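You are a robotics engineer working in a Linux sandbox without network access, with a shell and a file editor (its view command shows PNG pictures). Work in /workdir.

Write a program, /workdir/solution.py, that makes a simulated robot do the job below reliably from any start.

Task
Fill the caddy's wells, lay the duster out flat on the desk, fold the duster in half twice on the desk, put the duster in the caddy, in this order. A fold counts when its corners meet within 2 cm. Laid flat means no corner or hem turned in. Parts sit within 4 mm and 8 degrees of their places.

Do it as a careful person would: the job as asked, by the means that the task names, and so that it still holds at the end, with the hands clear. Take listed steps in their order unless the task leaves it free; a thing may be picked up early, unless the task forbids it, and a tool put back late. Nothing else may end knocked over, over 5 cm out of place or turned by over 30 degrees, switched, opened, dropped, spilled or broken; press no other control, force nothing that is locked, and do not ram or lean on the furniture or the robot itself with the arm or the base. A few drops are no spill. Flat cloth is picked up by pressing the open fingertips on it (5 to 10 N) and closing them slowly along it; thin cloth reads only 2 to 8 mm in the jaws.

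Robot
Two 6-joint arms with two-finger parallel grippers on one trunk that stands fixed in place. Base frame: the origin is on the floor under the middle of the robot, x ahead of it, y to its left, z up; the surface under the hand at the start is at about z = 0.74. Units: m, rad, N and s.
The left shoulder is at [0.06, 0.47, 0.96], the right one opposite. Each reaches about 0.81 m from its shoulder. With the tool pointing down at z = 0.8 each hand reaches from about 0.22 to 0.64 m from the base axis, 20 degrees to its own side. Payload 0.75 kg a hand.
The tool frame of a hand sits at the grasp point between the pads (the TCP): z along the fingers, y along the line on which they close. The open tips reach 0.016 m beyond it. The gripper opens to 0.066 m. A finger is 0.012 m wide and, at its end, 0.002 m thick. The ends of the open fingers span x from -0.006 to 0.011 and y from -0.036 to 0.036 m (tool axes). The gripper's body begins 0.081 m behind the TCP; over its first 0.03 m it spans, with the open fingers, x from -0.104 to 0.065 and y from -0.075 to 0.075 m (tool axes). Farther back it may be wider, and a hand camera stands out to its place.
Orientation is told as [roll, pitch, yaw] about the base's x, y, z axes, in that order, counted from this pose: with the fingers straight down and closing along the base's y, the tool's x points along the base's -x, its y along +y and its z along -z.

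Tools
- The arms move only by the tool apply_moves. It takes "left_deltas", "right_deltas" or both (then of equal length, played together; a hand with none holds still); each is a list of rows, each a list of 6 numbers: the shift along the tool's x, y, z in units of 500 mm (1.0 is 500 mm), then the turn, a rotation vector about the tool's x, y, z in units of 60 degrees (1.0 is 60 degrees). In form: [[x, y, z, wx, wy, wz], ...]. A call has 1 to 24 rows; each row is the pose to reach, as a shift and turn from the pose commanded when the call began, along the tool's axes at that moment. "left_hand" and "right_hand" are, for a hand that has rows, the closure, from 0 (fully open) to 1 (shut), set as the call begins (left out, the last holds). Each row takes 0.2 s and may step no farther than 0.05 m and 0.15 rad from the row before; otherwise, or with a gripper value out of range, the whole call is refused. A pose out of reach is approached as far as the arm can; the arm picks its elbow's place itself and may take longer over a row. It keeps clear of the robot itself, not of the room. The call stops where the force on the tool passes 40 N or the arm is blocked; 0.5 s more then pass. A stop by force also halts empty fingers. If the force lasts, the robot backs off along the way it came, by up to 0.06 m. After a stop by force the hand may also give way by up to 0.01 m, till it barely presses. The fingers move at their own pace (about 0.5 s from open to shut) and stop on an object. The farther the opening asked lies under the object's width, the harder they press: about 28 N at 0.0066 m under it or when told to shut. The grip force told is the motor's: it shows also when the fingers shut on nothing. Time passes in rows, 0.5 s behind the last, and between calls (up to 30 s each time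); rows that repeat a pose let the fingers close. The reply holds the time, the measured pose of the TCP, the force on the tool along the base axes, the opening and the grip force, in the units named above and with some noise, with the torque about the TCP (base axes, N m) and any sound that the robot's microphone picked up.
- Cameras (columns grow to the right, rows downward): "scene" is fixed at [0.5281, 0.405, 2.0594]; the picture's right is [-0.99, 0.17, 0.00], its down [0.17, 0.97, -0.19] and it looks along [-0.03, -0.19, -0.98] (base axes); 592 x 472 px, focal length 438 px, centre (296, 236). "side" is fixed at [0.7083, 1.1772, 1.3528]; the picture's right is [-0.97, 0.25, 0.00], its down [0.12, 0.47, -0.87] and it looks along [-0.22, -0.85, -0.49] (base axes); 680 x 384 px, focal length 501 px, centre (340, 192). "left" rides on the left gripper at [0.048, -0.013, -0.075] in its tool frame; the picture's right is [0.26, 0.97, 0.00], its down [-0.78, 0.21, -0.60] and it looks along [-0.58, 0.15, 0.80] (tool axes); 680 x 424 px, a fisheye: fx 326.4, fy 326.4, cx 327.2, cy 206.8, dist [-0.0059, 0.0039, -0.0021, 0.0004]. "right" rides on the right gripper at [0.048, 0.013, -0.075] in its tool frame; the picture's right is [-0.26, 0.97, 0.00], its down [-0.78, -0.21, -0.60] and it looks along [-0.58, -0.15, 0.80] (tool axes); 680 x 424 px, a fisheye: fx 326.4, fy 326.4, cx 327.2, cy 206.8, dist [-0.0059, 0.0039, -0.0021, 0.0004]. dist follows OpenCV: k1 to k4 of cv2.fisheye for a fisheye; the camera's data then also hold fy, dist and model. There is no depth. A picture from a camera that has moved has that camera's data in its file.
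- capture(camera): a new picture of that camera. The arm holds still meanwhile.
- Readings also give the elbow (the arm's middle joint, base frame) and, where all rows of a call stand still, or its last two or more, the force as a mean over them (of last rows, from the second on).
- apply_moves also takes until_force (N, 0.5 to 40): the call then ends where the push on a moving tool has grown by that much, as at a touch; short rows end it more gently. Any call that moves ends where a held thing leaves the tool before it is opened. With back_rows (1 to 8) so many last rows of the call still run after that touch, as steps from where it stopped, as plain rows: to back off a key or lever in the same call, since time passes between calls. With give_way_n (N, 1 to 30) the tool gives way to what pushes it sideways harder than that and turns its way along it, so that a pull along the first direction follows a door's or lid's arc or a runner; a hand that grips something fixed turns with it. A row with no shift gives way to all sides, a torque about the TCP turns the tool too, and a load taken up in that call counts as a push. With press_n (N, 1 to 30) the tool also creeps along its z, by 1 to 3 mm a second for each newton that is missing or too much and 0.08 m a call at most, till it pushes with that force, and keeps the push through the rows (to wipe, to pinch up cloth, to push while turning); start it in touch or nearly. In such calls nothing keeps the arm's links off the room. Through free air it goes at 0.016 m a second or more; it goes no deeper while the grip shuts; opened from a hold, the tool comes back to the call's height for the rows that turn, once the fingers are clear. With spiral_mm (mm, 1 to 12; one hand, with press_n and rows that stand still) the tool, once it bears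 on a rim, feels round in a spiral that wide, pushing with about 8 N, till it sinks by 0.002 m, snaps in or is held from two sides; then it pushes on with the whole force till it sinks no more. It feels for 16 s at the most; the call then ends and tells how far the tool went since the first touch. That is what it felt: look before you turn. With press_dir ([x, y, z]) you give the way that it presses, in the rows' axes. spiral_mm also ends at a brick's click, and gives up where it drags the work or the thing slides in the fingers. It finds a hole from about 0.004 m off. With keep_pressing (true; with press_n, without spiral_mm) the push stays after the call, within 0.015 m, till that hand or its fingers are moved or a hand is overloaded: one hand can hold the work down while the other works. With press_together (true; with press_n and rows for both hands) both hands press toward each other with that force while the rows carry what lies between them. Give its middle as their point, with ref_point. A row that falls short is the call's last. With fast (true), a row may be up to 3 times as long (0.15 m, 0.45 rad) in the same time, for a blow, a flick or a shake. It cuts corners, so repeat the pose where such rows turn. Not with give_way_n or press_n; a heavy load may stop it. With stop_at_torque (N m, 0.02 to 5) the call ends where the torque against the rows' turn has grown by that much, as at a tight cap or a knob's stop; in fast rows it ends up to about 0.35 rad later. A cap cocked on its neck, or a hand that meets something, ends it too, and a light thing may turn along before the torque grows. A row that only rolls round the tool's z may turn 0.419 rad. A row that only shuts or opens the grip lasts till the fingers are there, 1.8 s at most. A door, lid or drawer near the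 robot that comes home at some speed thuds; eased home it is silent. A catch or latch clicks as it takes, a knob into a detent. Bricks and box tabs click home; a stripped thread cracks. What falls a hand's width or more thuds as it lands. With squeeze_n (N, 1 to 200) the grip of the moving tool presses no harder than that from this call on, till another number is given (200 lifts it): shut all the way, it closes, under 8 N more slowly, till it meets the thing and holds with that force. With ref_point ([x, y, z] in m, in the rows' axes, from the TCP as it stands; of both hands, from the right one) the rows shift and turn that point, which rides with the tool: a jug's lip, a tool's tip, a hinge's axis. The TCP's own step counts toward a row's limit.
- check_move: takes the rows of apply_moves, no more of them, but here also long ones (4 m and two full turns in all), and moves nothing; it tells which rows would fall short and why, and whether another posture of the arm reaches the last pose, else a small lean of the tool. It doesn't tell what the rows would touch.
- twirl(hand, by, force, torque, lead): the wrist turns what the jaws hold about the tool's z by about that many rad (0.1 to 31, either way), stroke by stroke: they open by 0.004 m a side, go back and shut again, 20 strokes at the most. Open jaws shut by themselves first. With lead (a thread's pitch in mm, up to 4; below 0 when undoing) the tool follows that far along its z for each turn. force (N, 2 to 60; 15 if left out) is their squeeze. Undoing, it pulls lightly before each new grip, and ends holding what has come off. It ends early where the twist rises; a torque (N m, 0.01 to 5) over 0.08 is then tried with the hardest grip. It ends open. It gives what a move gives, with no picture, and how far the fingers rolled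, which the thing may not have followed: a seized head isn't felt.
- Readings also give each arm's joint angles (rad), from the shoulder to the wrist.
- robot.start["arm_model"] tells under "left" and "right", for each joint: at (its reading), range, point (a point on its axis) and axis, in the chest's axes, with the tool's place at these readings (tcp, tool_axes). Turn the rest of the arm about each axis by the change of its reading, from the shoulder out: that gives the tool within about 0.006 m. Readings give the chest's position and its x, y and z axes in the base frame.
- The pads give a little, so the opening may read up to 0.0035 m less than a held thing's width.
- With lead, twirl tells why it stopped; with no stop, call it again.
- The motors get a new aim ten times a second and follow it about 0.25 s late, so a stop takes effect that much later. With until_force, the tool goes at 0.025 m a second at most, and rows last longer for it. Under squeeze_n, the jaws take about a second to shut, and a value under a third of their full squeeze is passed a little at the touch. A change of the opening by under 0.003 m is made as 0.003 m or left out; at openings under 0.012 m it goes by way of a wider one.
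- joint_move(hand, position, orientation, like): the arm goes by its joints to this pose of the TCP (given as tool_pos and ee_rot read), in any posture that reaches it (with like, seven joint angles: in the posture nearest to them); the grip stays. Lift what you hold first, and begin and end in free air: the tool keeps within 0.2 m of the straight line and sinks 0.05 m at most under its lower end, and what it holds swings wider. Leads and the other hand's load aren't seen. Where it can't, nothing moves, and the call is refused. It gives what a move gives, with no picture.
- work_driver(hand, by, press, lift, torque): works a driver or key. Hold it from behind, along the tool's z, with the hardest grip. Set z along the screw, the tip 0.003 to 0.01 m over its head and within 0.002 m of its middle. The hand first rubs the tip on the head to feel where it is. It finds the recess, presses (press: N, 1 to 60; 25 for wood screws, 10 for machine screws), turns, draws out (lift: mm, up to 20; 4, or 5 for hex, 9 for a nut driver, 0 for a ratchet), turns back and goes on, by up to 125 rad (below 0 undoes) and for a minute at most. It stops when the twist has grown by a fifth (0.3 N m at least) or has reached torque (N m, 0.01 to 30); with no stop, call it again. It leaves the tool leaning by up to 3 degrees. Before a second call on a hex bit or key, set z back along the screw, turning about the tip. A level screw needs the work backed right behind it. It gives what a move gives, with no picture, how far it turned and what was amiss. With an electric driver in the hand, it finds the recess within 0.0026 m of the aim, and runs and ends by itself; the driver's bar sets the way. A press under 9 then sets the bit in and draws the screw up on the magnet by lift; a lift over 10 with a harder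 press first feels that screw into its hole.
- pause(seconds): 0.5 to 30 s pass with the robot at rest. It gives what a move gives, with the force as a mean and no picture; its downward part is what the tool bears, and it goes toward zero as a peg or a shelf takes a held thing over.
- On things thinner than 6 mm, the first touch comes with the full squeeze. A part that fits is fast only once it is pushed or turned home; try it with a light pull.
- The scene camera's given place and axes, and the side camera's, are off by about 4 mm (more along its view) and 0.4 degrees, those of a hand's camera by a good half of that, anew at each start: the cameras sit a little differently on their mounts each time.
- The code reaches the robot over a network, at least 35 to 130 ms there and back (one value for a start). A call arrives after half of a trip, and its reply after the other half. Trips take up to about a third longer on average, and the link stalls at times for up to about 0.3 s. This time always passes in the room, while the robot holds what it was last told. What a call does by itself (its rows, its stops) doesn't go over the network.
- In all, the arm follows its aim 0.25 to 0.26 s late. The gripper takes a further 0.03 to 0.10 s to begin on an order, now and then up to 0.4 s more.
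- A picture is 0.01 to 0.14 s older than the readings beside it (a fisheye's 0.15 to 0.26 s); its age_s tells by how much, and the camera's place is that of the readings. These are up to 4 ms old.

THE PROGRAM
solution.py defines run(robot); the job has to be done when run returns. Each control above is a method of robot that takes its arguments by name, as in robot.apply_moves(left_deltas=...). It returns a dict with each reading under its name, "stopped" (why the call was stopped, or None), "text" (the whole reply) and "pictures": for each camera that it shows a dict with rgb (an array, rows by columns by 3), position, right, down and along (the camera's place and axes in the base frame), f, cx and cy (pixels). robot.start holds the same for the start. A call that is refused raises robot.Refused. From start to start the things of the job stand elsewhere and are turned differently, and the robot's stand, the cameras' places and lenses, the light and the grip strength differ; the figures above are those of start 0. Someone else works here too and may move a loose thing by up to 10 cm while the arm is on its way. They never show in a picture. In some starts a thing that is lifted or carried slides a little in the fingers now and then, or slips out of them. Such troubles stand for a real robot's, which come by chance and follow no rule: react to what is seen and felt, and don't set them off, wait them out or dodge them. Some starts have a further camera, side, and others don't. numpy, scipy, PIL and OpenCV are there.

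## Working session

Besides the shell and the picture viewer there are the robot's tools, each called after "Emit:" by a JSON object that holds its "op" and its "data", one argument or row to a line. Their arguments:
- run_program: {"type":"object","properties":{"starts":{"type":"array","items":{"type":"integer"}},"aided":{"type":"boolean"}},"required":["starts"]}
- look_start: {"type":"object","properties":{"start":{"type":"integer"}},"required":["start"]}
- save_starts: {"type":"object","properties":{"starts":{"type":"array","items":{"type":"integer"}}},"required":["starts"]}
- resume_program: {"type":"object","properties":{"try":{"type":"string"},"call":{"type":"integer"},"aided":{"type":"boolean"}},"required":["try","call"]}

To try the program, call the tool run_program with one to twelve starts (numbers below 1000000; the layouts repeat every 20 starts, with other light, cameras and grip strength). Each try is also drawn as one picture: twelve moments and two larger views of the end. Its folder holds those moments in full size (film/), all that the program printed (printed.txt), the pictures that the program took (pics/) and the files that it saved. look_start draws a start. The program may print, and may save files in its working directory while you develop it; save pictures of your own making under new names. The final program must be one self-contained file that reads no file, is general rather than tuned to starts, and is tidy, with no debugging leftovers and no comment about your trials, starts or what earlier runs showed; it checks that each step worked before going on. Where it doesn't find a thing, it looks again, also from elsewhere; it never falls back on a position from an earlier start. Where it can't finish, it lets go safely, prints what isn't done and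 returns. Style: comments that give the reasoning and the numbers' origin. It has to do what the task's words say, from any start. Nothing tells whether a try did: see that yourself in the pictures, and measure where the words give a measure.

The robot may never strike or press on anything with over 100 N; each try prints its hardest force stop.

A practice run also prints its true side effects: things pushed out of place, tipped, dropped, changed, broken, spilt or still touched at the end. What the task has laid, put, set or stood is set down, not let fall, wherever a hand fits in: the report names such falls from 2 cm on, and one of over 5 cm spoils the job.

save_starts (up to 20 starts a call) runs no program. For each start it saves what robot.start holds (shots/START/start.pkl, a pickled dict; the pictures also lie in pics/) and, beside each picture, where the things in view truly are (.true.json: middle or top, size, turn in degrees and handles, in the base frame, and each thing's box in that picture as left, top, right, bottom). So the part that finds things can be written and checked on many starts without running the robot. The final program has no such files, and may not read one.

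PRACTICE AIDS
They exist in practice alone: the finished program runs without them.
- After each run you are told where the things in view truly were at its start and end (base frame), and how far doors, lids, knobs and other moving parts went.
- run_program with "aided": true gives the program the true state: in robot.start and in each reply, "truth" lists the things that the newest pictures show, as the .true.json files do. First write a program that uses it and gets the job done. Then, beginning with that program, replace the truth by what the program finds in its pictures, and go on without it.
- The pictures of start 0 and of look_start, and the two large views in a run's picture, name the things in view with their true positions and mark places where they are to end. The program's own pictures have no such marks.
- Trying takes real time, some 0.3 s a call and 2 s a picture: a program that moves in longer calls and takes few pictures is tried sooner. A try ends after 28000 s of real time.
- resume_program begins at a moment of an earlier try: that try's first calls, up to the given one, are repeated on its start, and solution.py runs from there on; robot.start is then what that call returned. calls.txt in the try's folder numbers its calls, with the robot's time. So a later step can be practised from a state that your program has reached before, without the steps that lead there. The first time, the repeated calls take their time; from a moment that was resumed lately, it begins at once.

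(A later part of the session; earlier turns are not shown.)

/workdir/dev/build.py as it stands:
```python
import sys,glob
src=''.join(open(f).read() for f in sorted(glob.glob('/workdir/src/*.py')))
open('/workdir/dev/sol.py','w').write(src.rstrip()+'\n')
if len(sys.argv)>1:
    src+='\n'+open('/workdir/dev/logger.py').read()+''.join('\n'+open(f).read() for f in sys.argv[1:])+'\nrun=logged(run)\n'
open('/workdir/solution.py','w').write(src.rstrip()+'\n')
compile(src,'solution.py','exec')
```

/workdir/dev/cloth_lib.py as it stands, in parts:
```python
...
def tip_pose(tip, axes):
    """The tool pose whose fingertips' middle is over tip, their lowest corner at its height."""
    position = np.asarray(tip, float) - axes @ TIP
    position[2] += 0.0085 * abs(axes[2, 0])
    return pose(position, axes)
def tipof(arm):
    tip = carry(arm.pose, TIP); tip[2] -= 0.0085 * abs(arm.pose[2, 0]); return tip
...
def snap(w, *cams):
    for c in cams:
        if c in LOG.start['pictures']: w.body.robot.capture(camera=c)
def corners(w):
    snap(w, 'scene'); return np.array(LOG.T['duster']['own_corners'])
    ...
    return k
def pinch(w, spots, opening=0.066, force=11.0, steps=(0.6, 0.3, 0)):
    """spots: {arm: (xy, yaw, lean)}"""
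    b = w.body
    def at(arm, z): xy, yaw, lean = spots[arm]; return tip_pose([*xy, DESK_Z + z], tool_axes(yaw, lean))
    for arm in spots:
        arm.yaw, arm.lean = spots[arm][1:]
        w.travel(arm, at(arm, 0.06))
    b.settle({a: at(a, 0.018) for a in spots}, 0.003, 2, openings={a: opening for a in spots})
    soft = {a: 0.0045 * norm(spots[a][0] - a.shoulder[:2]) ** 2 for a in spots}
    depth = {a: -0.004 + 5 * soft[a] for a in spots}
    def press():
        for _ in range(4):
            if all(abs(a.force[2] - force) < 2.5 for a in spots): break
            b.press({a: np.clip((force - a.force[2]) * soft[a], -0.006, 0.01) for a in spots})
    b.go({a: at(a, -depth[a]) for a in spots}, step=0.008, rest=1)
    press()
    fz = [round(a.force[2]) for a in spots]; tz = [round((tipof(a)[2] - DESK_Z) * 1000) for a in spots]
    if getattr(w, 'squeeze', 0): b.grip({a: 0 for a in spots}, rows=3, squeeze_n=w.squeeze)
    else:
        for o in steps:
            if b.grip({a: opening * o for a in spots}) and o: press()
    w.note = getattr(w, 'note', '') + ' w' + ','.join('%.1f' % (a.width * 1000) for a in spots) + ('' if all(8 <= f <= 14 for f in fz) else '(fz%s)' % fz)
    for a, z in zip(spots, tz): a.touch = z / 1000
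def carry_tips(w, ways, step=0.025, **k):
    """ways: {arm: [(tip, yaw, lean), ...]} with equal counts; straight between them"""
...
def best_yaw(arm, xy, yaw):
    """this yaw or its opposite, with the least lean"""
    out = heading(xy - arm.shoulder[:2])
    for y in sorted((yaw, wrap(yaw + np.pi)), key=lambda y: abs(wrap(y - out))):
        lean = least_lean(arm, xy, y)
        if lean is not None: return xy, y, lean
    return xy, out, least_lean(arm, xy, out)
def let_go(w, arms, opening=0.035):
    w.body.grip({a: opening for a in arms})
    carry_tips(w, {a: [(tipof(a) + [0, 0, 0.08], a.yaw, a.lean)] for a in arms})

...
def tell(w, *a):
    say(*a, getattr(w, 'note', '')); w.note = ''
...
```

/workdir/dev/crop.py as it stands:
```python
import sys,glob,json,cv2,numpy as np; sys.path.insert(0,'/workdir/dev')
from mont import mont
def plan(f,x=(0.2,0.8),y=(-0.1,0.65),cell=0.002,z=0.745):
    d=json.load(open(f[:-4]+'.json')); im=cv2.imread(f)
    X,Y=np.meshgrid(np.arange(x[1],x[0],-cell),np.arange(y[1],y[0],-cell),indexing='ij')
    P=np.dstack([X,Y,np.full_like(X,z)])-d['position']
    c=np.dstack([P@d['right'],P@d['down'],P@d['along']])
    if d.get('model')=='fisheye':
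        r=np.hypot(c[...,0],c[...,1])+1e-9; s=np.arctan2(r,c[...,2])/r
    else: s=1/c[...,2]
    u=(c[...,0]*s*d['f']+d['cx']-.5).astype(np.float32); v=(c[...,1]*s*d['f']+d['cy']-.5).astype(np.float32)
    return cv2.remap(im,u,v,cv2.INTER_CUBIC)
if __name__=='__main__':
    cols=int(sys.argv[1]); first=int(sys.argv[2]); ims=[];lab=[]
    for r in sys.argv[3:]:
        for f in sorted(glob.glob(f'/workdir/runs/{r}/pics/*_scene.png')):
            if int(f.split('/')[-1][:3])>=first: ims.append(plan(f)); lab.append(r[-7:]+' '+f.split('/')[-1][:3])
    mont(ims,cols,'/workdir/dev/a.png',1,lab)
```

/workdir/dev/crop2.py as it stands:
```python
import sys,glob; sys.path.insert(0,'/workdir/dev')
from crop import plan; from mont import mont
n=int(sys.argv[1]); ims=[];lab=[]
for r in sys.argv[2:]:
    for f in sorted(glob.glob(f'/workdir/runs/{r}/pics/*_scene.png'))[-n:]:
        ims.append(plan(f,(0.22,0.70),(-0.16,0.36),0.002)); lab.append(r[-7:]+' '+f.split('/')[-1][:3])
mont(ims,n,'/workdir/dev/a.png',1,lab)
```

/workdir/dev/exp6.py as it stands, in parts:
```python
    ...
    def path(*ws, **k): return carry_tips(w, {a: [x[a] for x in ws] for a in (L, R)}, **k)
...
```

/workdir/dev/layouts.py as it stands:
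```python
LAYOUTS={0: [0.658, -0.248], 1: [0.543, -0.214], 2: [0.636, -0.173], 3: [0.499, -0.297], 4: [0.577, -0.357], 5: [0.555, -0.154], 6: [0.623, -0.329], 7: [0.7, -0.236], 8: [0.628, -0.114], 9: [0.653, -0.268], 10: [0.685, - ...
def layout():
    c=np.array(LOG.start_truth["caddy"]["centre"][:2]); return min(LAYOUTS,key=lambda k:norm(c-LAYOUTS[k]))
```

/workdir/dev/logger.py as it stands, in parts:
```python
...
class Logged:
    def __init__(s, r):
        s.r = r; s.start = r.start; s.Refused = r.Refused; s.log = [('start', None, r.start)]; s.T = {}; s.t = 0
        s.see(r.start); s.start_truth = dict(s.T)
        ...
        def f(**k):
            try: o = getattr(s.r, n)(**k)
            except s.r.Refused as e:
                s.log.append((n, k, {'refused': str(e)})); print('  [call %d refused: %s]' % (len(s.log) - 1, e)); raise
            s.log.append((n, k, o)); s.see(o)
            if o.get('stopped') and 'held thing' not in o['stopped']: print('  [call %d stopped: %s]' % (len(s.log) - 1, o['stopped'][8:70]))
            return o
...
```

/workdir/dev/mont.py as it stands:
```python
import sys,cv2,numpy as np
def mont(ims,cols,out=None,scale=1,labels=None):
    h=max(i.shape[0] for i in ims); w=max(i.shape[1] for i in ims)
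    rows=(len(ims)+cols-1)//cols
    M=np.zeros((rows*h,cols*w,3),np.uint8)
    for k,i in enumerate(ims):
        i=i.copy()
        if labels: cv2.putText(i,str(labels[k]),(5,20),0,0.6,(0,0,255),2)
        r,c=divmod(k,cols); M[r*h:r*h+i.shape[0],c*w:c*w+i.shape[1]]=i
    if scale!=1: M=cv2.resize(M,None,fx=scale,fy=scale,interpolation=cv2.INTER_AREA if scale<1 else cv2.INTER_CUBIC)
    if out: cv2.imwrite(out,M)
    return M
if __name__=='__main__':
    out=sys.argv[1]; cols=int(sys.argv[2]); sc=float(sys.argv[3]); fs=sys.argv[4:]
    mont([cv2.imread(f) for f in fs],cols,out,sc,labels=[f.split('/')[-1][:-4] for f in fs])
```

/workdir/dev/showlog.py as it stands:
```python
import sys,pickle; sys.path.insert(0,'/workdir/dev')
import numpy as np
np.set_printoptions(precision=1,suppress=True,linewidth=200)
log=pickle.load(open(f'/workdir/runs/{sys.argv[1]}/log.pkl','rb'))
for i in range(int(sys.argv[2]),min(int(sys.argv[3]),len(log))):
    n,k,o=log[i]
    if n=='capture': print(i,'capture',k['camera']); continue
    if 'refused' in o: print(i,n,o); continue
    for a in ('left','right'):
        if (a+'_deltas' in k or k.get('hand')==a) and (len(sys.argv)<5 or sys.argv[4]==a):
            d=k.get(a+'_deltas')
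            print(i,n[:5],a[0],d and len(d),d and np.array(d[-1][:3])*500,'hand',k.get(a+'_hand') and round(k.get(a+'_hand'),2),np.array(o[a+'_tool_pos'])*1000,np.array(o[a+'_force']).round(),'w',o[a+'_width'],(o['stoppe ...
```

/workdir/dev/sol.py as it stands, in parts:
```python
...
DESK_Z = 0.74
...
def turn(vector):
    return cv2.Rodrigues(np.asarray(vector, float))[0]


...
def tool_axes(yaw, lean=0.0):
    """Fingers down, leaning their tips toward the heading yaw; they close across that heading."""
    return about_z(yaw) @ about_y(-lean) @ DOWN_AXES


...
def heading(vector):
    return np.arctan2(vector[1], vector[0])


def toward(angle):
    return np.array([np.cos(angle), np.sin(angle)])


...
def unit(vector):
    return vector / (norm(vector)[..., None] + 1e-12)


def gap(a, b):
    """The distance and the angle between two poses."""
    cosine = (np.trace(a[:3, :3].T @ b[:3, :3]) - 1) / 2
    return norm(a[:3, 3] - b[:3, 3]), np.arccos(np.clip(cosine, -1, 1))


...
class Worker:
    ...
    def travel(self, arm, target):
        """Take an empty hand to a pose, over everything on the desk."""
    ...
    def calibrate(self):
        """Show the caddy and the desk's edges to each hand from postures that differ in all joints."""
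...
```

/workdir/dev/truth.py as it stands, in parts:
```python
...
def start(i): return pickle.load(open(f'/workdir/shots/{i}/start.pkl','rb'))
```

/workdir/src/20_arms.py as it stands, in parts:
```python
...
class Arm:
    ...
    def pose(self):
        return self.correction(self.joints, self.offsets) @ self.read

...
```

Emit:
{"op": "run_program", "data": {
  "starts": [20,26,29,37,31,40,46,49,57,51],
  "aided": true
}}

```text
start 20: the program ran to its end; ended at 56 s after 43 calls; force stops 0; side effects: none; picture: runs/007_start20/film.png
truly, at the start (base frame, m): caddy middle [0.658, -0.248, 0.76], turned 158.0 degrees; polish bottle middle [0.416, -0.306, 0.797], turned 150.0 degrees; pot brush middle [0.317, -0.331, 0.776], turned -156.0 degrees; pumice block middle [0.409, -0.189, 0.775], turned -67.0 degrees; dry sponge middle [0.377, -0.412, 0.782], turned -104.0 degrees; duster middle [0.425, 0.208, 0.762], its own corners [[0.549, 0.235, 0.761], [0.466, 0.282, 0.743], [0.351, 0.147, 0.744], [0.496, 0.093, 0.743]], 28% lying open; desk top [0.599, 0.09, 0.74], turned 90.0 degrees; caddy top [0.671, -0.216, 0.745], turned 158.0 degrees
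truly, at the end (base frame, m): caddy middle [0.658, -0.248, 0.76], turned 158.0 degrees; polish bottle middle [0.416, -0.306, 0.797], turned 150.0 degrees; pot brush middle [0.317, -0.331, 0.776], turned -156.0 degrees; pumice block middle [0.409, -0.189, 0.775], turned -67.0 degrees; dry sponge middle [0.377, -0.412, 0.782], turned -104.0 degrees; duster middle [0.425, 0.205, 0.762], its own corners [[0.549, 0.236, 0.761], [0.466, 0.282, 0.743], [0.353, 0.145, 0.744], [0.501, 0.084, 0.743]], 29% lying open; desk top [0.599, 0.09, 0.74], turned 90.0 degrees; caddy top [0.671, -0.216, 0.745], turned 158.0 degrees
{'b1': 0.014, 't': 'crease', 'at': 0.055, 'b2': 0.022, 'short': 0.025}
TypeError: bad operand type for unary -: 'NoneType'
 [('run', 999), ('spread', 936), ('lift_and_lay', 917), ('pinch_well', 901), ('pinch', 846), ('at', 843), ('tool_axes', 68)]

start 26: the program ran to its end; ended at 202 s after 143 calls; force stops 0; side effects: none; picture: runs/007_start26/film.png
truly, at the start (base frame, m): caddy middle [0.623, -0.329, 0.76], turned -35.0 degrees; polish bottle middle [0.379, -0.306, 0.797], turned -153.0 degrees; pot brush middle [0.301, -0.269, 0.776], turned 94.0 degrees; pumice block middle [0.356, -0.467, 0.775], turned 30.0 degrees; dry sponge middle [0.331, -0.196, 0.782], turned -90.0 degrees; duster middle [0.492, 0.225, 0.76], its own corners [[0.621, 0.19, 0.761], [0.573, 0.285, 0.743], [0.414, 0.207, 0.743], [0.491, 0.087, 0.746]], 29% lying open; desk top [0.599, -0.01, 0.74], turned 90.0 degrees; caddy top [0.603, -0.357, 0.745], turned -35.0 degrees
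truly, at the end (base frame, m): caddy middle [0.623, -0.329, 0.76], turned -35.0 degrees; polish bottle middle [0.379, -0.306, 0.797], turned -153.0 degrees; pot brush middle [0.301, -0.269, 0.776], turned 94.0 degrees; pumice block middle [0.356, -0.467, 0.775], turned 30.0 degrees; dry sponge middle [0.331, -0.196, 0.782], turned -90.0 degrees; duster middle [0.62, -0.349, 0.772], its own corners [[0.706, -0.384, 0.749], [0.686, -0.233, 0.783], [0.628, -0.32, 0.752], [0.666, -0.305, 0.77]], 27% lying open; desk top [0.599, -0.01, 0.74], turned 90.0 degrees
{'b1': 0.014, 't': 'crease', 'at': 0.075, 'b2': 0.022, 'short': 0.025}
 61    91s open [0.98]  w4.3 w2.3,3.8
113   155s fold1 held (-14,13,15) (-232,-121,-6) end (-1,17,22) (-235,-119,-6)  w0.0,0.0(fz[11, 5]) w5.8,0.0(fz[12, 5]) w0.0(fz[4])
127   177s fold2 held (3,23,18) (-119,21,17) (45,191,0) end (4,23,18) (-121,6,16) (47,199,0) top 0.795  w4.1
142   202s stow (38,15,18) (78,-64,-3) (58,87,31) top 0.81  w4.3

start 29: the program ran to its end; ended at 54 s after 42 calls; force stops 0; side effects: none; picture: runs/007_start29/film.png
truly, at the start (base frame, m): caddy middle [0.653, -0.269, 0.76], turned 165.0 degrees; polish bottle middle [0.432, -0.348, 0.797], turned 115.0 degrees; pot brush middle [0.434, -0.488, 0.776], turned 166.0 degrees; pumice block middle [0.382, -0.275, 0.775], turned 69.0 degrees; dry sponge middle [0.385, -0.127, 0.782], turned 84.0 degrees; duster middle [0.479, 0.211, 0.762], its own corners [[0.598, 0.245, 0.757], [0.526, 0.289, 0.743], [0.4, 0.142, 0.744], [0.565, 0.116, 0.743]], 29% lying open; desk top [0.649, 0.04, 0.74], turned 90.0 degrees; caddy top [0.662, -0.236, 0.745], turned 165.0 degrees
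truly, at the end (base frame, m): caddy middle [0.653, -0.269, 0.76], turned 165.0 degrees; polish bottle middle [0.432, -0.348, 0.797], turned 115.0 degrees; pot brush middle [0.434, -0.488, 0.776], turned 166.0 degrees; pumice block middle [0.382, -0.275, 0.775], turned 69.0 degrees; dry sponge middle [0.385, -0.127, 0.782], turned 84.0 degrees; duster middle [0.479, 0.209, 0.762], its own corners [[0.598, 0.245, 0.757], [0.526, 0.289, 0.743], [0.401, 0.142, 0.744], [0.573, 0.11, 0.743]], 29% lying open; desk top [0.649, 0.04, 0.74], turned 90.0 degrees; caddy top [0.662, -0.236, 0.745], turned 165.0 degrees
{'b1': 0.014, 't': 'crease', 'at': 0.075, 'b2': 0.022, 'short': 0.025}
TypeError: bad operand type for unary -: 'NoneType'
 [('run', 999), ('spread', 936), ('lift_and_lay', 917), ('pinch_well', 901), ('pinch', 846), ('at', 843), ('tool_axes', 68)]

start 37: the program ran to its end; ended at 161 s after 114 calls; force stops 1, the hardest at 40 N; side effects: none; picture: runs/007_start37/film.png
truly, at the start (base frame, m): caddy middle [0.672, -0.3, 0.76], turned -30.0 degrees; polish bottle middle [0.451, -0.355, 0.797], turned 84.0 degrees; pot brush middle [0.386, -0.222, 0.776], turned 171.0 degrees; pumice block middle [0.361, -0.353, 0.775], turned 14.0 degrees; dry sponge middle [0.325, -0.127, 0.782], turned -92.0 degrees; duster middle [0.38, 0.298, 0.762], its own corners [[0.5, 0.239, 0.757], [0.471, 0.332, 0.743], [0.297, 0.296, 0.744], [0.324, 0.173, 0.757]], 28% lying open; desk top [0.549, 0.04, 0.74], turned 90.0 degrees; caddy top [0.655, -0.329, 0.745], turned -30.0 degrees
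truly, at the end (base frame, m): caddy middle [0.672, -0.3, 0.76], turned -30.0 degrees; polish bottle middle [0.451, -0.355, 0.797], turned 84.0 degrees; pot brush middle [0.386, -0.222, 0.776], turned 171.0 degrees; pumice block middle [0.361, -0.353, 0.775], turned 14.0 degrees; dry sponge middle [0.325, -0.127, 0.782], turned -92.0 degrees; duster middle [0.647, -0.304, 0.766], its own corners [[0.612, -0.364, 0.748], [0.679, -0.4, 0.749], [0.668, -0.358, 0.748], [0.651, -0.36, 0.748]], 23% lying open; desk top [0.549, 0.04, 0.74], turned 90.0 degrees; caddy top [0.655, -0.329, 0.745], turned -30.0 degrees
{'b1': 0.022, 't': 'open', 'at': 0.07, 'b2': 0.025, 'short': 0.03, 'arc': 0.7}
  [call 52 stopped: in row 1 (right hand): the force on the tool passed its limit ]
 61    84s open [0.98]  w2.3 w2.3,5.9
 83   113s fold1 held (-6,1,23) (2,-7,13) end (10,0,10) (12,-5,9)  w6.5,4.5
 98   133s fold2 held (10,1,10) (13,18,18) (14,183,3) end (11,1,9) (15,19,13) (12,188,0) top 0.788  w3.1
113   160s stow (-17,-2,0) (-56,-6,0) (11,-42,1) top 0.803  w17.5

start 31: the program ran to its end; ended at 216 s after 152 calls; force stops 2, the hardest at 40 N; side effects: none; picture: runs/007_start31/film.png
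truly, at the start (base frame, m): caddy middle [0.577, -0.308, 0.76], turned 28.0 degrees; polish bottle middle [0.288, -0.269, 0.797], turned 147.0 degrees; pot brush middle [0.414, -0.58, 0.776], turned -7.0 degrees; pumice block middle [0.355, -0.372, 0.775], turned -104.0 degrees; dry sponge middle [0.304, -0.118, 0.782], turned 93.0 degrees; duster middle [0.437, 0.124, 0.766], its own corners [[0.548, 0.073, 0.743], [0.5, 0.184, 0.743], [0.372, 0.111, 0.743], [0.437, -0.011, 0.751]], 23% lying open; desk top [0.549, -0.06, 0.74], turned 90.0 degrees; caddy top [0.593, -0.339, 0.745], turned 28.0 degrees
truly, at the end (base frame, m): caddy middle [0.577, -0.308, 0.76], turned 28.0 degrees; polish bottle middle [0.288, -0.269, 0.797], turned 147.0 degrees; pot brush middle [0.414, -0.58, 0.776], turned -7.0 degrees; pumice block middle [0.355, -0.372, 0.775], turned -104.0 degrees; dry sponge middle [0.304, -0.118, 0.782], turned 93.0 degrees; duster middle [0.444, 0.188, 0.755], its own corners [[0.447, 0.328, 0.761], [0.392, 0.366, 0.75], [0.484, 0.067, 0.743], [0.53, 0.036, 0.769]], 32% lying open; desk top [0.549, -0.06, 0.74], turned 90.0 degrees; caddy top [0.593, -0.339, 0.745], turned 28.0 degrees
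{'b1': 0.014, 't': 'open', 'at': 0.075, 'b2': 0.022, 'short': 0.025}
 96   148s open [0.83, 0.72, 0.68]  w2.4 w3.4,4.8 w2.7,3.1 w2.7,4.4
115   173s fold1 held (-8,-38,35) (10,-54,2) end (29,-47,26) (34,-58,11)  w6.8,8.2
  [call 134 stopped: in row 1 (left hand): the force on the tool passed its limit a]
  [call 142 stopped: in row 1 (left hand): the force on the tool passed its limit a]
151   216s fold2 held (29,-47,26) (76,252,18) (42,310,7) end (29,-47,26) (76,252,18) (42,310,7) top 0.784  w0.0 w0.0 w33.3
TypeError: bad operand type for unary -: 'NoneType'
 [('run', 1000), ('stow', 986), ('pinch_well', 901), ('pinch', 846), ('at', 843), ('tool_axes', 68)]

start 40: the program ran to its end; ended at 52 s after 42 calls; force stops 0; side effects: none; picture: runs/007_start40/film.png
truly, at the start (base frame, m): caddy middle [0.658, -0.248, 0.76], turned 158.0 degrees; polish bottle middle [0.415, -0.307, 0.797], turned 150.0 degrees; pot brush middle [0.317, -0.331, 0.776], turned -156.0 degrees; pumice block middle [0.409, -0.189, 0.775], turned -67.0 degrees; dry sponge middle [0.377, -0.412, 0.782], turned -104.0 degrees; duster middle [0.425, 0.207, 0.762], its own corners [[0.549, 0.235, 0.761], [0.466, 0.282, 0.743], [0.351, 0.147, 0.744], [0.496, 0.093, 0.743]], 28% lying open; desk top [0.599, 0.09, 0.74], turned 90.0 degrees; caddy top [0.671, -0.217, 0.745], turned 158.0 degrees
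truly, at the end (base frame, m): caddy middle [0.658, -0.248, 0.76], turned 158.0 degrees; polish bottle middle [0.415, -0.307, 0.797], turned 150.0 degrees; pot brush middle [0.317, -0.331, 0.776], turned -156.0 degrees; pumice block middle [0.409, -0.189, 0.775], turned -67.0 degrees; dry sponge middle [0.377, -0.412, 0.782], turned -104.0 degrees; duster middle [0.425, 0.206, 0.762], its own corners [[0.549, 0.235, 0.761], [0.466, 0.282, 0.743], [0.351, 0.147, 0.744], [0.497, 0.084, 0.743]], 29% lying open; desk top [0.599, 0.09, 0.74], turned 90.0 degrees; caddy top [0.671, -0.217, 0.745], turned 158.0 degrees
{'b1': 0.022, 't': 'stack', 'at': 0.065, 'b2': 0.022, 'short': 0.025, 'over': 0.03}
TypeError: bad operand type for unary -: 'NoneType'
 [('run', 999), ('spread', 936), ('lift_and_lay', 917), ('pinch_well', 901), ('pinch', 846), ('at', 843), ('tool_axes', 68)]

start 46: the program ran to its end; ended at 92 s after 64 calls; force stops 0; side effects: none; picture: runs/007_start46/film.png
truly, at the start (base frame, m): caddy middle [0.623, -0.329, 0.76], turned -35.0 degrees; polish bottle middle [0.379, -0.306, 0.797], turned -153.0 degrees; pot brush middle [0.301, -0.269, 0.776], turned 94.0 degrees; pumice block middle [0.356, -0.467, 0.775], turned 30.0 degrees; dry sponge middle [0.331, -0.196, 0.782], turned -90.0 degrees; duster middle [0.492, 0.225, 0.76], its own corners [[0.621, 0.19, 0.761], [0.573, 0.285, 0.743], [0.414, 0.207, 0.743], [0.491, 0.087, 0.746]], 29% lying open; desk top [0.599, -0.01, 0.74], turned 90.0 degrees; caddy top [0.603, -0.357, 0.745], turned -35.0 degrees
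truly, at the end (base frame, m): caddy middle [0.623, -0.329, 0.76], turned -35.0 degrees; polish bottle middle [0.379, -0.306, 0.797], turned -153.0 degrees; pot brush middle [0.301, -0.269, 0.776], turned 94.0 degrees; pumice block middle [0.356, -0.467, 0.775], turned 30.0 degrees; dry sponge middle [0.331, -0.196, 0.782], turned -90.0 degrees; duster middle [0.482, 0.005, 0.757], its own corners [[0.535, -0.006, 0.751], [0.484, 0.102, 0.743], [0.559, -0.095, 0.772], [0.286, -0.009, 0.743]], 39% lying open; desk top [0.599, -0.01, 0.74], turned 90.0 degrees; caddy top [0.603, -0.357, 0.745], turned -35.0 degrees
{'b1': 0.022, 't': 'open', 'at': 0.065, 'b2': 0.022, 'short': 0.025, 'over': 0.03}
  [call 64 refused: it found no way there; nothing moved]
Refused: it found no way there; nothing moved
 [('run', 999), ('spread', 940), ('lift_and_lay', 917), ('pinch_well', 901), ('pinch', 846), ('travel', 721), ('swing', 250), ('f', 794), ('call', 67), ('_answer', 53)]

start 49: the program ran to its end; ended at 58 s after 43 calls; force stops 0; side effects: none; picture: runs/007_start49/film.png
truly, at the start (base frame, m): caddy middle [0.653, -0.269, 0.76], turned 165.0 degrees; polish bottle middle [0.432, -0.348, 0.797], turned 115.0 degrees; pot brush middle [0.434, -0.488, 0.776], turned 166.0 degrees; pumice block middle [0.382, -0.275, 0.775], turned 69.0 degrees; dry sponge middle [0.385, -0.127, 0.782], turned 84.0 degrees; duster middle [0.479, 0.211, 0.762], its own corners [[0.598, 0.245, 0.757], [0.526, 0.289, 0.743], [0.4, 0.142, 0.744], [0.565, 0.116, 0.743]], 29% lying open; desk top [0.649, 0.04, 0.74], turned 90.0 degrees; caddy top [0.662, -0.236, 0.745], turned 165.0 degrees
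truly, at the end (base frame, m): caddy middle [0.653, -0.269, 0.76], turned 165.0 degrees; polish bottle middle [0.432, -0.348, 0.797], turned 115.0 degrees; pot brush middle [0.434, -0.488, 0.776], turned 166.0 degrees; pumice block middle [0.382, -0.275, 0.775], turned 69.0 degrees; dry sponge middle [0.385, -0.127, 0.782], turned 84.0 degrees; duster middle [0.479, 0.21, 0.762], its own corners [[0.598, 0.245, 0.757], [0.526, 0.289, 0.743], [0.4, 0.142, 0.744], [0.572, 0.114, 0.743]], 29% lying open; desk top [0.649, 0.04, 0.74], turned 90.0 degrees; caddy top [0.662, -0.236, 0.745], turned 165.0 degrees
{'b1': 0.014, 't': 'open', 'at': 0.07, 'b2': 0.025, 'short': 0.03, 'arc': 0.7}
TypeError: bad operand type for unary -: 'NoneType'
 [('run', 999), ('spread', 936), ('lift_and_lay', 917), ('pinch_well', 901), ('pinch', 846), ('at', 843), ('tool_axes', 68)]

start 57: the program ran to its end; ended at 121 s after 79 calls; force stops 0; side effects: none; picture: runs/007_start57/film.png
truly, at the start (base frame, m): caddy middle [0.672, -0.3, 0.76], turned -30.0 degrees; polish bottle middle [0.451, -0.355, 0.797], turned 84.0 degrees; pot brush middle [0.386, -0.222, 0.776], turned 171.0 degrees; pumice block middle [0.361, -0.353, 0.775], turned 14.0 degrees; dry sponge middle [0.325, -0.127, 0.782], turned -92.0 degrees; duster middle [0.38, 0.298, 0.762], its own corners [[0.5, 0.239, 0.757], [0.471, 0.332, 0.743], [0.297, 0.296, 0.744], [0.324, 0.173, 0.757]], 28% lying open; desk top [0.549, 0.04, 0.74], turned 90.0 degrees; caddy top [0.655, -0.329, 0.745], turned -30.0 degrees
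truly, at the end (base frame, m): caddy middle [0.672, -0.3, 0.76], turned -30.0 degrees; polish bottle middle [0.451, -0.355, 0.797], turned 84.0 degrees; pot brush middle [0.386, -0.222, 0.776], turned 171.0 degrees; pumice block middle [0.361, -0.353, 0.775], turned 14.0 degrees; dry sponge middle [0.325, -0.127, 0.782], turned -92.0 degrees; duster middle [0.481, -0.002, 0.753], its own corners [[0.465, 0.111, 0.761], [0.573, -0.14, 0.759], [0.288, -0.01, 0.743], [0.485, -0.116, 0.744]], 46% lying open; desk top [0.549, 0.04, 0.74], turned 90.0 degrees; caddy top [0.655, -0.329, 0.745], turned -30.0 degrees
{'b1': 0.022, 't': 'stack', 'at': 0.075, 'b2': 0.028, 'short': 0.03, 'over': 0.04}
TypeError: bad operand type for unary -: 'NoneType'
 [('run', 999), ('spread', 940), ('lift_and_lay', 917), ('pinch_well', 901), ('pinch', 846), ('at', 843), ('tool_axes', 68)]

start 51: the program ran to its end; ended at 186 s after 146 calls; force stops 0; side effects: none; picture: runs/007_start51/film.png
truly, at the start (base frame, m): caddy middle [0.577, -0.308, 0.76], turned 28.0 degrees; polish bottle middle [0.288, -0.269, 0.797], turned 147.0 degrees; pot brush middle [0.414, -0.58, 0.776], turned -7.0 degrees; pumice block middle [0.355, -0.372, 0.775], turned -104.0 degrees; dry sponge middle [0.304, -0.118, 0.782], turned 93.0 degrees; duster middle [0.437, 0.124, 0.766], its own corners [[0.548, 0.073, 0.743], [0.5, 0.184, 0.743], [0.372, 0.111, 0.743], [0.437, -0.011, 0.751]], 23% lying open; desk top [0.549, -0.06, 0.74], turned 90.0 degrees; caddy top [0.593, -0.339, 0.745], turned 28.0 degrees
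truly, at the end (base frame, m): caddy middle [0.577, -0.308, 0.76], turned 28.0 degrees; polish bottle middle [0.288, -0.269, 0.797], turned 147.0 degrees; pot brush middle [0.414, -0.58, 0.776], turned -7.0 degrees; pumice block middle [0.355, -0.372, 0.775], turned -104.0 degrees; dry sponge middle [0.304, -0.118, 0.782], turned 93.0 degrees; duster middle [0.408, 0.053, 0.748], its own corners [[0.262, -0.044, 0.755], [0.444, 0.173, 0.747], [0.569, -0.041, 0.743], [0.255, -0.021, 0.747]], 54% lying open; desk top [0.549, -0.06, 0.74], turned 90.0 degrees; caddy top [0.593, -0.339, 0.745], turned 28.0 degrees
{'b1': 0.014, 't': 'crease', 'at': 0.075, 'b2': 0.022, 'short': 0.025}
 61    86s open [0.97]  w2.2 w3.5,3.2
 87   116s fold1 held (-282,21,42) (-312,12,-5) end (-311,17,5) (-312,12,-5)  w0.0,2.2 w5.3
101   133s fold2 held (-315,21,5) (-292,18,48) (-125,214,4) end (-314,21,4) (-307,-2,12) (-124,214,4) top 0.774  w2.7
  [call 105 stopped: in row 3 (right hand): the arm was blocked (arm near the robot]
  [call 116 stopped: in row 2 (right hand): the arm was blocked (arm near the robot]
  [call 127 stopped: in row 3 (right hand): the arm was blocked (arm near the robot]
145   186s stow (-314,20,4) (-307,-3,12) (-125,214,4) top 0.774  w0.0(fz[1]) w0.0(fz[4]) w0.0(fz[1])
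```

```bash
cd /workdir; python3 dev/crop2.py 7 007_start37 007_start31 007_start57 007_start46 007_start51;  python3 dev/mont.py dev/b.png 3 0.7 $(ls runs/007_start37/pics/*_left.png | tail -2) $(ls runs/007_start37/pics/*_right.png | tail -1) $(ls runs/007_start37/pics/*_side.png | tail -4) $(ls runs/007_start26/pics/*_side.png | tail -2)
```

```text
(no output)
```

View /workdir/dev/a.png

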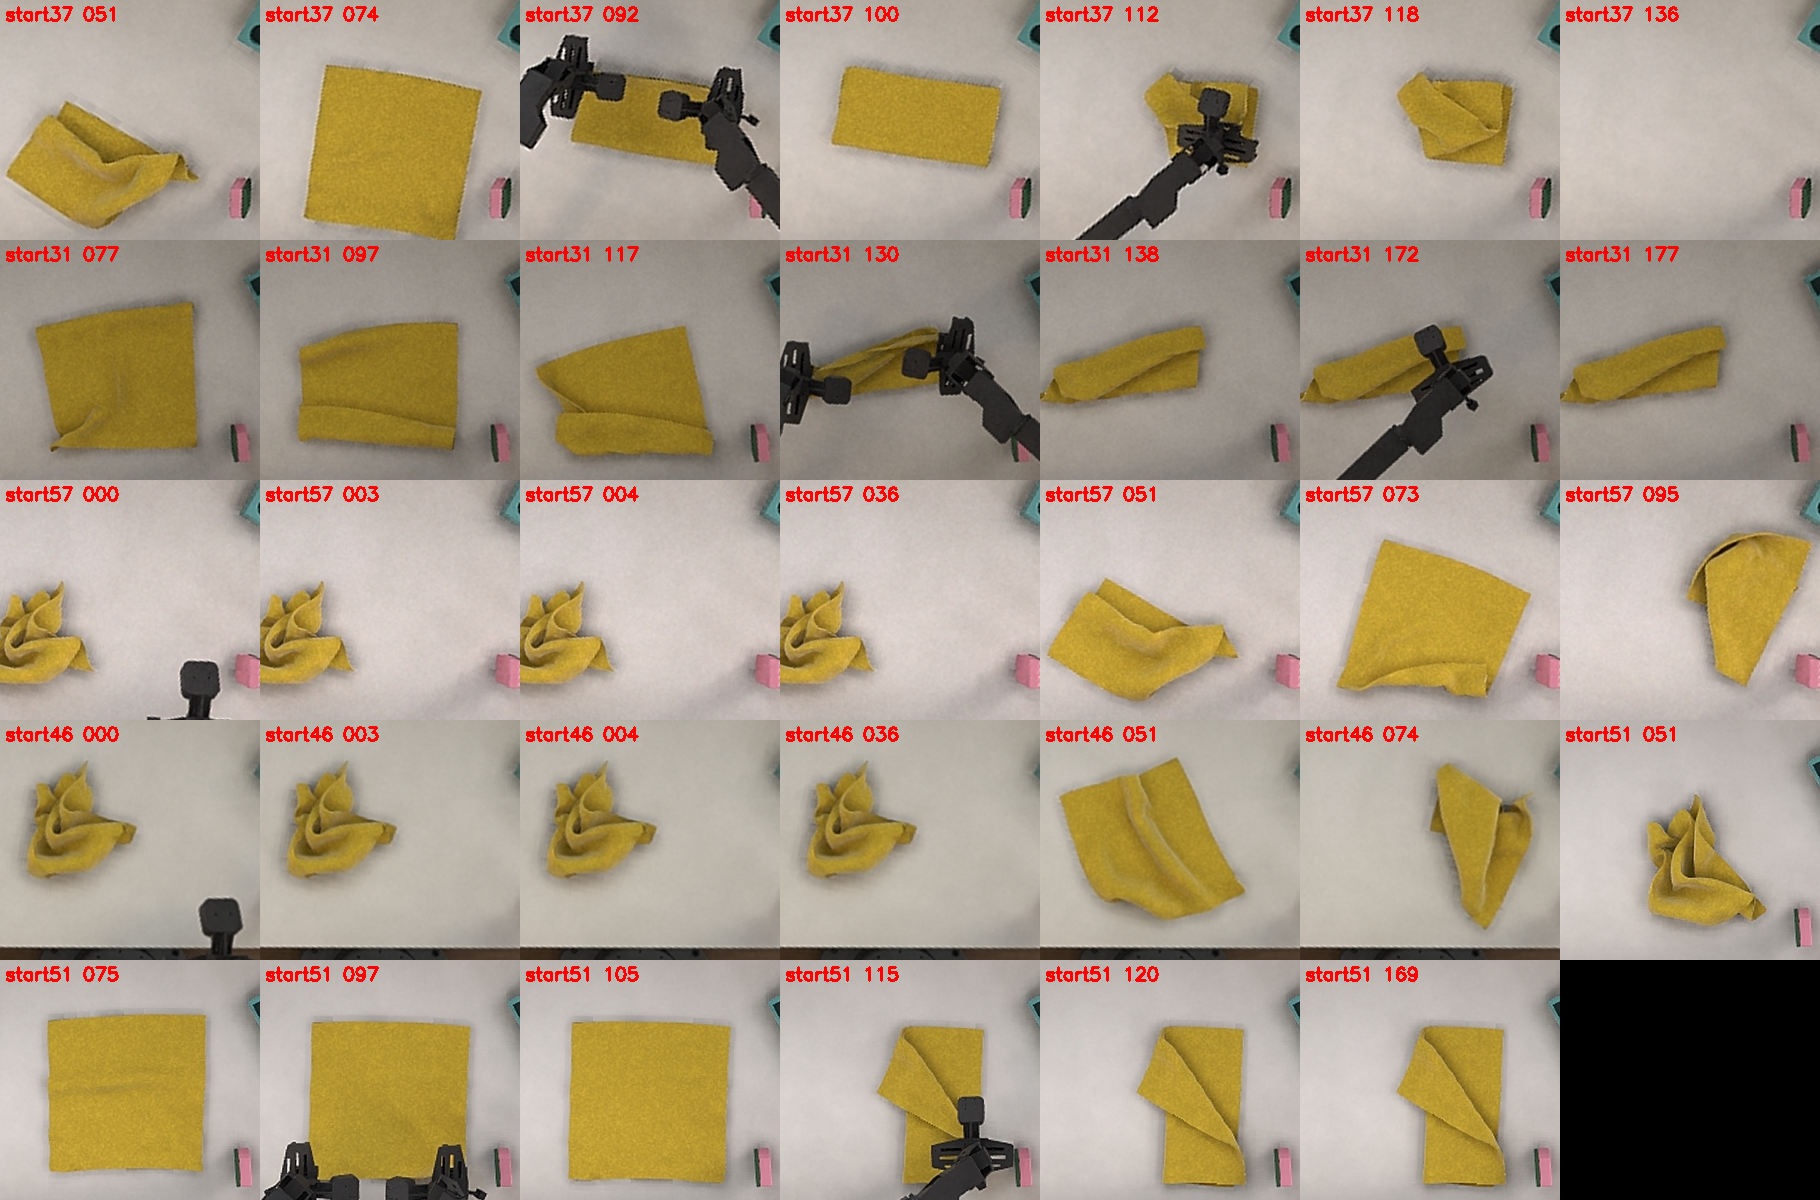

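View /workdir/dev/b.png

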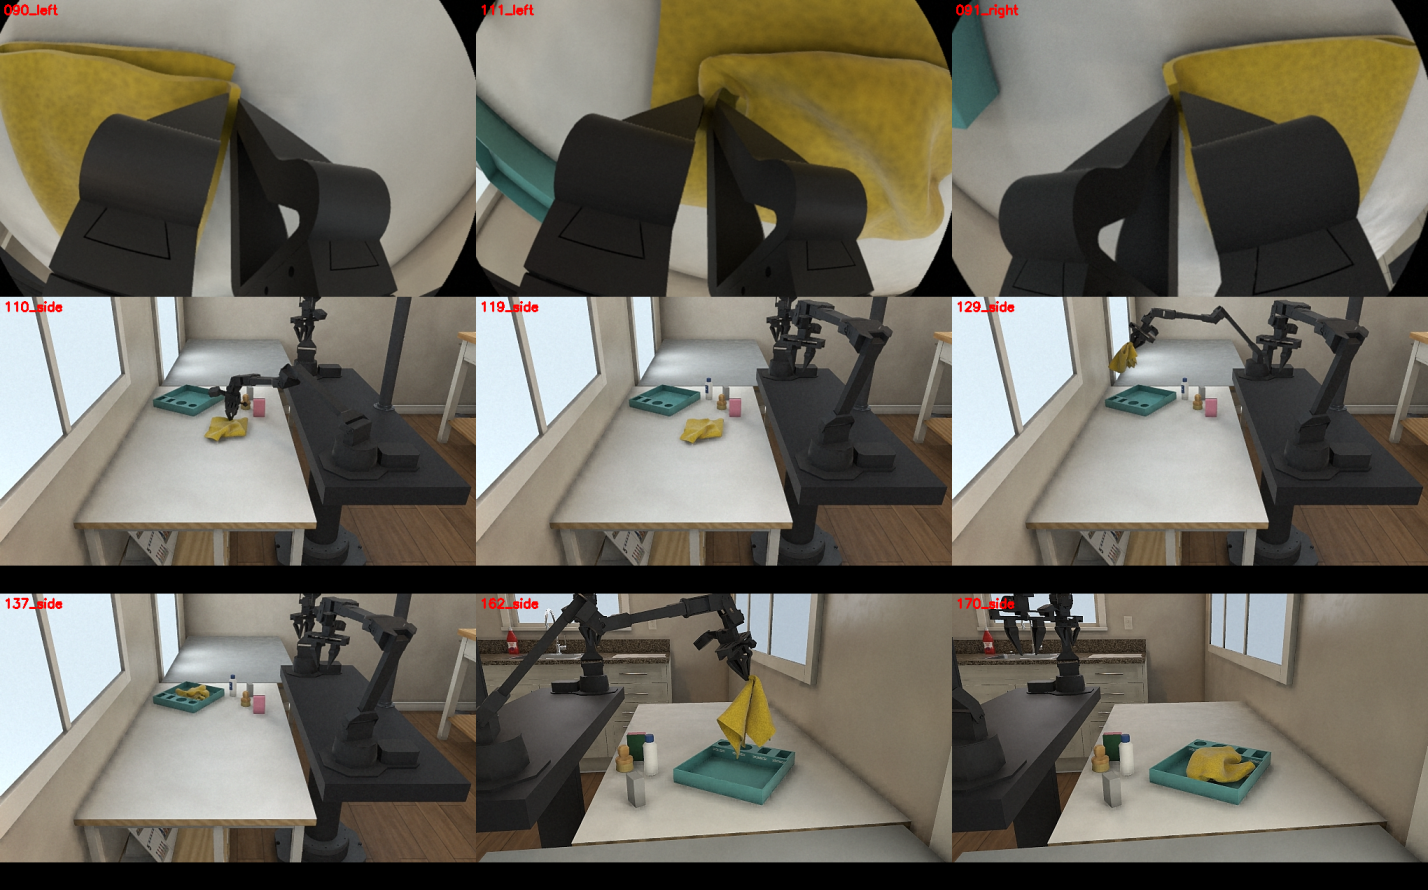

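```bash
cd /workdir
python3 - <<'E'
s=open('/workdir/dev/logger.py').read()
s=s.replace("s.r = r; s.start = r.start;","""s.r = r; s.start = dict(r.start)
        if 'left_tool_pos' not in s.start: s.start = dict(r.pause(seconds=0.5))
        if 'left' not in s.start.get('pictures', {}):
            caps = [r.capture(camera=c) for c in ('left', 'right', 'scene')]
            s.start['pictures'] = {k: v for c in caps for k, v in c['pictures'].items()}; s.start['pictures']['side'] = None
            s.start['truth'] = [t for c in caps for t in c.get('truth', [])]
        r = type('R', (), dict(start=s.start, Refused=r.Refused));""")
open('/workdir/dev/logger.py','w').write(s)
s=open('/workdir/dev/cloth_lib.py').read()
s=s.replace("def pinch(w, spots, opening=0.066, force=11.0, steps=(0.6, 0.3, 0)):","def pinch(w, spots, opening=0.066, force=11.0, steps=(0.6, 0.3, 0), roll={}):")
s=s.replace("return tip_pose([*xy, DESK_Z + z], tool_axes(yaw, lean))\n    for arm in spots:","return tip_pose([*xy, DESK_Z + z], turn(np.r_[toward(yaw), 0] * roll.get(arm, 0)) @ tool_axes(yaw, lean))\n    for arm in spots:")
s=s.replace("        w.travel(arm, at(arm, 0.06))","        if gap(arm.pose, at(arm, 0.06))[0] > 0.08 or gap(arm.pose, at(arm, 0.06))[1] > 0.5: w.travel(arm, at(arm, 0.06))")
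open('/workdir/dev/cloth_lib.py','w').write(s)
E
cat > dev/exp7.py <<'E'
def mm(*vs): return ' '.join('(%s)' % ','.join('%d' % round(x * 1000) for x in v) for v in vs)
def run(robot):
    w = Worker(robot); w.calibrate(); L = w.left; b = w.body; w.squeeze = 60
    k = corners(w); folded = LOG.T['duster']['lies_open'] < 0.7
    if folded: ids = list(np.argsort(-k[:, 1])[:2]); other = list(np.argsort(-k[:, 1])[2:]); ids.sort(key=lambda i: k[i, 2])
    else:
        near = np.argsort(k[:, 0])[:2]; far = np.argsort(k[:, 0])[2:]; ids = [near[k[near, 1].argmax()]]; other = [far[k[far, 1].argmax()]]
    if folded: trials = [(.03, .05, 0, .02), (.03, .05, 8, .02), (.03, .05, 16, .02), (.04, .05, 0, .02), (.04, .05, 12, .02), (.025, .04, 16, .02), (.025, .04, 24, .02), (.035, .066, 10, .02), (.05, .066, 0, .02), (.05, .066, 10, .02)]
    else: trials = [(.025, .04, 0, .015), (.025, .04, 8, .015), (.025, .04, 16, .015), (.03, .05, 0, .015), (.03, .05, 8, .015), (.04, .05, 0, .015), (.04, .05, 8, .015), (.03, .066, 8, .015), (.02, .04, 12, .015), (.02, .03, 20, .015), (.05, .05, 0, .015)]
    for bite, opening, roll, inset in trials:
        k = np.array(LOG.T['duster']['own_corners']); p = k[ids, :2].mean(0); u = unit(k[other, :2].mean(0) - p)
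        v = np.array([u[1], -u[0]])
        g = p + (bite - opening / 2) * u + inset * v
        spot = best_yaw(L, g, heading(v)); sign = np.sign(toward(spot[1]) @ v)
        pinch(w, {L: spot}, opening, roll={L: sign * np.radians(roll)})
        ty = L.pose[:3, 1] * np.sign(L.pose[:2, 1] @ u); at = tipof(L)[:2] - g
        carry_tips(w, {L: [([*(g + 0.01 * u), DESK_Z + 0.035], spot[1], 0), ([*(g + 0.035 * u), DESK_Z + 0.07], spot[1], 0)]}, rest=1); snap(w, 'left')
        k = np.array(LOG.T['duster']['own_corners']); F = np.array([[*u, 0], [*v, 0], [0, 0, 1]])
        tell(w, 'bite', bite, 'open', opening, 'roll %.0f' % np.degrees(np.arcsin(ty[2])), 'off', mm(F[:2, :2] @ at), 'tipz', L.touch, 'w2 %.1f' % (L.width * 1000), 'corner-tip', mm(*[F @ (k[i] - tipof(L)) for i in ids]))
        carry_tips(w, {L: [([*(g + 0.0 * u), DESK_Z + 0.035], spot[1], 0), ([*(p + inset * v + 0.008 * u), DESK_Z + 0.012], spot[1], 0)]})
        let_go(w, [L], 0.035); snap(w, 'left')
E
python3 dev/build.py dev/layouts.py dev/cloth_lib.py dev/exp7.py; sed -n '59,62p' runs/007_start51/calls.txt; sed -n '81,84p' runs/007_start37/calls.txt
```

```text
59 83.8 s apply_moves
60 85.5 s joint_move
61 85.6 s capture
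62 87.3 s joint_move
81 110.3 s apply_moves
82 112.9 s joint_move
83 113.0 s capture
84 114.8 s joint_move
```

Emit:
{"op": "resume_program", "data": {
  "try": "007_start51",
  "call": 60,
  "aided": true
}}

```text
start 51: the program ran to its end; ended at 138 s after 58 calls; force stops 0; side effects: none; picture: runs/008_start51/film.png
truly, at the start (base frame, m): caddy middle [0.577, -0.308, 0.76], turned 28.0 degrees; polish bottle middle [0.288, -0.269, 0.797], turned 147.0 degrees; pot brush middle [0.414, -0.58, 0.776], turned -7.0 degrees; pumice block middle [0.355, -0.372, 0.775], turned -104.0 degrees; dry sponge middle [0.304, -0.118, 0.782], turned 93.0 degrees; duster middle [0.437, 0.124, 0.766], its own corners [[0.548, 0.073, 0.743], [0.5, 0.184, 0.743], [0.372, 0.111, 0.743], [0.437, -0.011, 0.751]], 23% lying open; desk top [0.549, -0.06, 0.74], turned 90.0 degrees; caddy top [0.593, -0.339, 0.745], turned 28.0 degrees
truly, at the end (base frame, m): caddy middle [0.577, -0.308, 0.76], turned 28.0 degrees; polish bottle middle [0.288, -0.269, 0.797], turned 147.0 degrees; pot brush middle [0.414, -0.58, 0.776], turned -7.0 degrees; pumice block middle [0.355, -0.372, 0.775], turned -104.0 degrees; dry sponge middle [0.304, -0.118, 0.782], turned 93.0 degrees; duster middle [0.426, 0.125, 0.744], its own corners [[0.265, 0.278, 0.749], [0.568, 0.284, 0.75], [0.589, -0.031, 0.743], [0.27, -0.032, 0.743]], 99% lying open; desk top [0.549, -0.06, 0.74], turned 90.0 degrees; caddy top [0.593, -0.339, 0.745], turned 28.0 degrees
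 36   120s bite 0.025 open 0.04 roll 1 off (2,2) tipz 0.004 w2 2.5 corner-tip (-5,-7,3)  w2.5
 46   130s bite 0.025 open 0.04 roll 8 off (-2,0) tipz 0.004 w2 2.5 corner-tip (-4,-12,14)  w2.5
  [call 55 refused: row 3 steps farther than a row can; nothing moved]
Refused: row 3 steps farther than a row can; nothing moved
 [('run', 934), ('carry_tips', 893), ('follow', 259), ('play', 294), ('f', 800), ('call', 67), ('_answer', 53)]
```

Emit:
{"op": "resume_program", "data": {
  "try": "007_start37",
  "call": 82,
  "aided": true
}}

```text
start 37: the program ran to its end; ended at 274 s after 141 calls; force stops 1, the hardest at 40 N; side effects: none; picture: runs/009_start37/film.png
truly, at the start (base frame, m): caddy middle [0.672, -0.3, 0.76], turned -30.0 degrees; polish bottle middle [0.451, -0.355, 0.797], turned 84.0 degrees; pot brush middle [0.386, -0.222, 0.776], turned 171.0 degrees; pumice block middle [0.361, -0.353, 0.775], turned 14.0 degrees; dry sponge middle [0.325, -0.127, 0.782], turned -92.0 degrees; duster middle [0.38, 0.298, 0.762], its own corners [[0.5, 0.239, 0.757], [0.471, 0.332, 0.743], [0.297, 0.296, 0.744], [0.324, 0.173, 0.757]], 28% lying open; desk top [0.549, 0.04, 0.74], turned 90.0 degrees; caddy top [0.655, -0.329, 0.745], turned -30.0 degrees
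truly, at the end (base frame, m): caddy middle [0.672, -0.3, 0.76], turned -30.0 degrees; polish bottle middle [0.451, -0.355, 0.797], turned 84.0 degrees; pot brush middle [0.386, -0.222, 0.776], turned 171.0 degrees; pumice block middle [0.361, -0.353, 0.775], turned 14.0 degrees; dry sponge middle [0.325, -0.127, 0.782], turned -92.0 degrees; duster middle [0.532, 0.21, 0.747], its own corners [[0.596, 0.374, 0.743], [0.62, 0.344, 0.745], [0.594, 0.044, 0.743], [0.616, 0.07, 0.753]], 52% lying open; desk top [0.549, 0.04, 0.74], turned 90.0 degrees; caddy top [0.655, -0.329, 0.745], turned -30.0 degrees; refill sprays leaflet middle [0.774, 0.29, 0.503], turned -90.0 degrees
 36   151s bite 0.03 open 0.05 roll 1 off (7,-6) tipz 0.009 w2 4.7 corner-tip (2,-10,1) (10,-33,8)  w5.2
 47   164s bite 0.03 open 0.05 roll 9 off (3,-1) tipz 0.009 w2 7.2 corner-tip (-2,-12,6) (8,-25,13)  w7.7
 58   181s bite 0.03 open 0.05 roll 17 off (3,-3) tipz 0.013 w2 4.1 corner-tip (-1,-14,-1) (5,-20,8)  w4.3
 67   191s bite 0.04 open 0.05 roll 1 off (6,-6) tipz 0.01 w2 4.9 corner-tip (-1,-15,8) (0,-20,25)  w8.6
 77   203s bite 0.04 open 0.05 roll 13 off (3,-5) tipz 0.011 w2 8.8 corner-tip (1,-22,-9) (-3,-18,-3)  w9.5
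 88   216s bite 0.025 open 0.04 roll 16 off (1,-2) tipz 0.011 w2 4.1 corner-tip (2,-21,-1) (-1,-14,0)  w4.9
100   230s bite 0.025 open 0.04 roll 24 off (0,-3) tipz 0.014 w2 4.1 corner-tip (-8,-23,-3) (1,-2,2)  w4.7
111   242s bite 0.035 open 0.066 roll 10 off (-1,0) tipz 0.011 w2 9.2 corner-tip (-1,-24,8) (-4,-10,13)  w9.5
121   254s bite 0.05 open 0.066 roll 1 off (4,-6) tipz 0.01 w2 6.8 corner-tip (-2,-16,4) (-1,-5,11)  w11.0
134   269s bite 0.05 open 0.066 roll 10 off (1,-4) tipz 0.011 w2 9.5 corner-tip (-2,-27,10) (-2,-7,-3)  w11.3
```

```bash
cd /workdir; python3 - <<'E'
import sys,glob,cv2; sys.path.insert(0,'dev')
from mont import mont
fs=sorted(glob.glob('runs/009_start37/pics/*_left.png'))[-20:]+sorted(glob.glob('runs/008_start51/pics/*_left.png'))[-4:]
mont([cv2.imread(f)[20:330,130:540] for f in fs],6,'dev/a.png',0.75,[f.split('/')[-1][:3] for f in fs])
E
python3 dev/showlog.py 008_start51 50 56 left
```

```text
50 capture left
51 apply l 4 [ 17.5 -17.3  89.4] hand 0.39 [274.7 270.1 779.6] [ 8. -1. 12.] w 0.0405  ["left hand out of reach, approached as far as the arm can: row 3 (row 3: the arm would meet the robot's body; short by 0.005 m and 0.017 rad)"]
52 apply l 2 [ 0.7 -2.8  1.4] hand 0.39 [274.9 269.8 779.7] [ 8. -0. 11.] w 0.0405  ["left hand out of reach, approached as far as the arm can: row 1 (row 1: the arm would meet the robot's body; short by 0.003 m and 0.0 rad)"]
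53 apply l 4 [ 0.4 -5.8 16.7] hand None [275.1 270.  777.6] [ 8.  0. 13.] w 0.0405  ["left hand out of reach, approached as far as the arm can: row 2 (row 2: the arm would meet the robot's body; short by 0.007 m and 0.0 rad)"]
54 apply l 3 [0. 0. 0.] hand 1.0 [274.8 270.4 776.3] [ 6. -2. 10.] w 0.0  
55 apply_moves {'refused': 'row 3 steps farther than a row can; nothing moved'}
```

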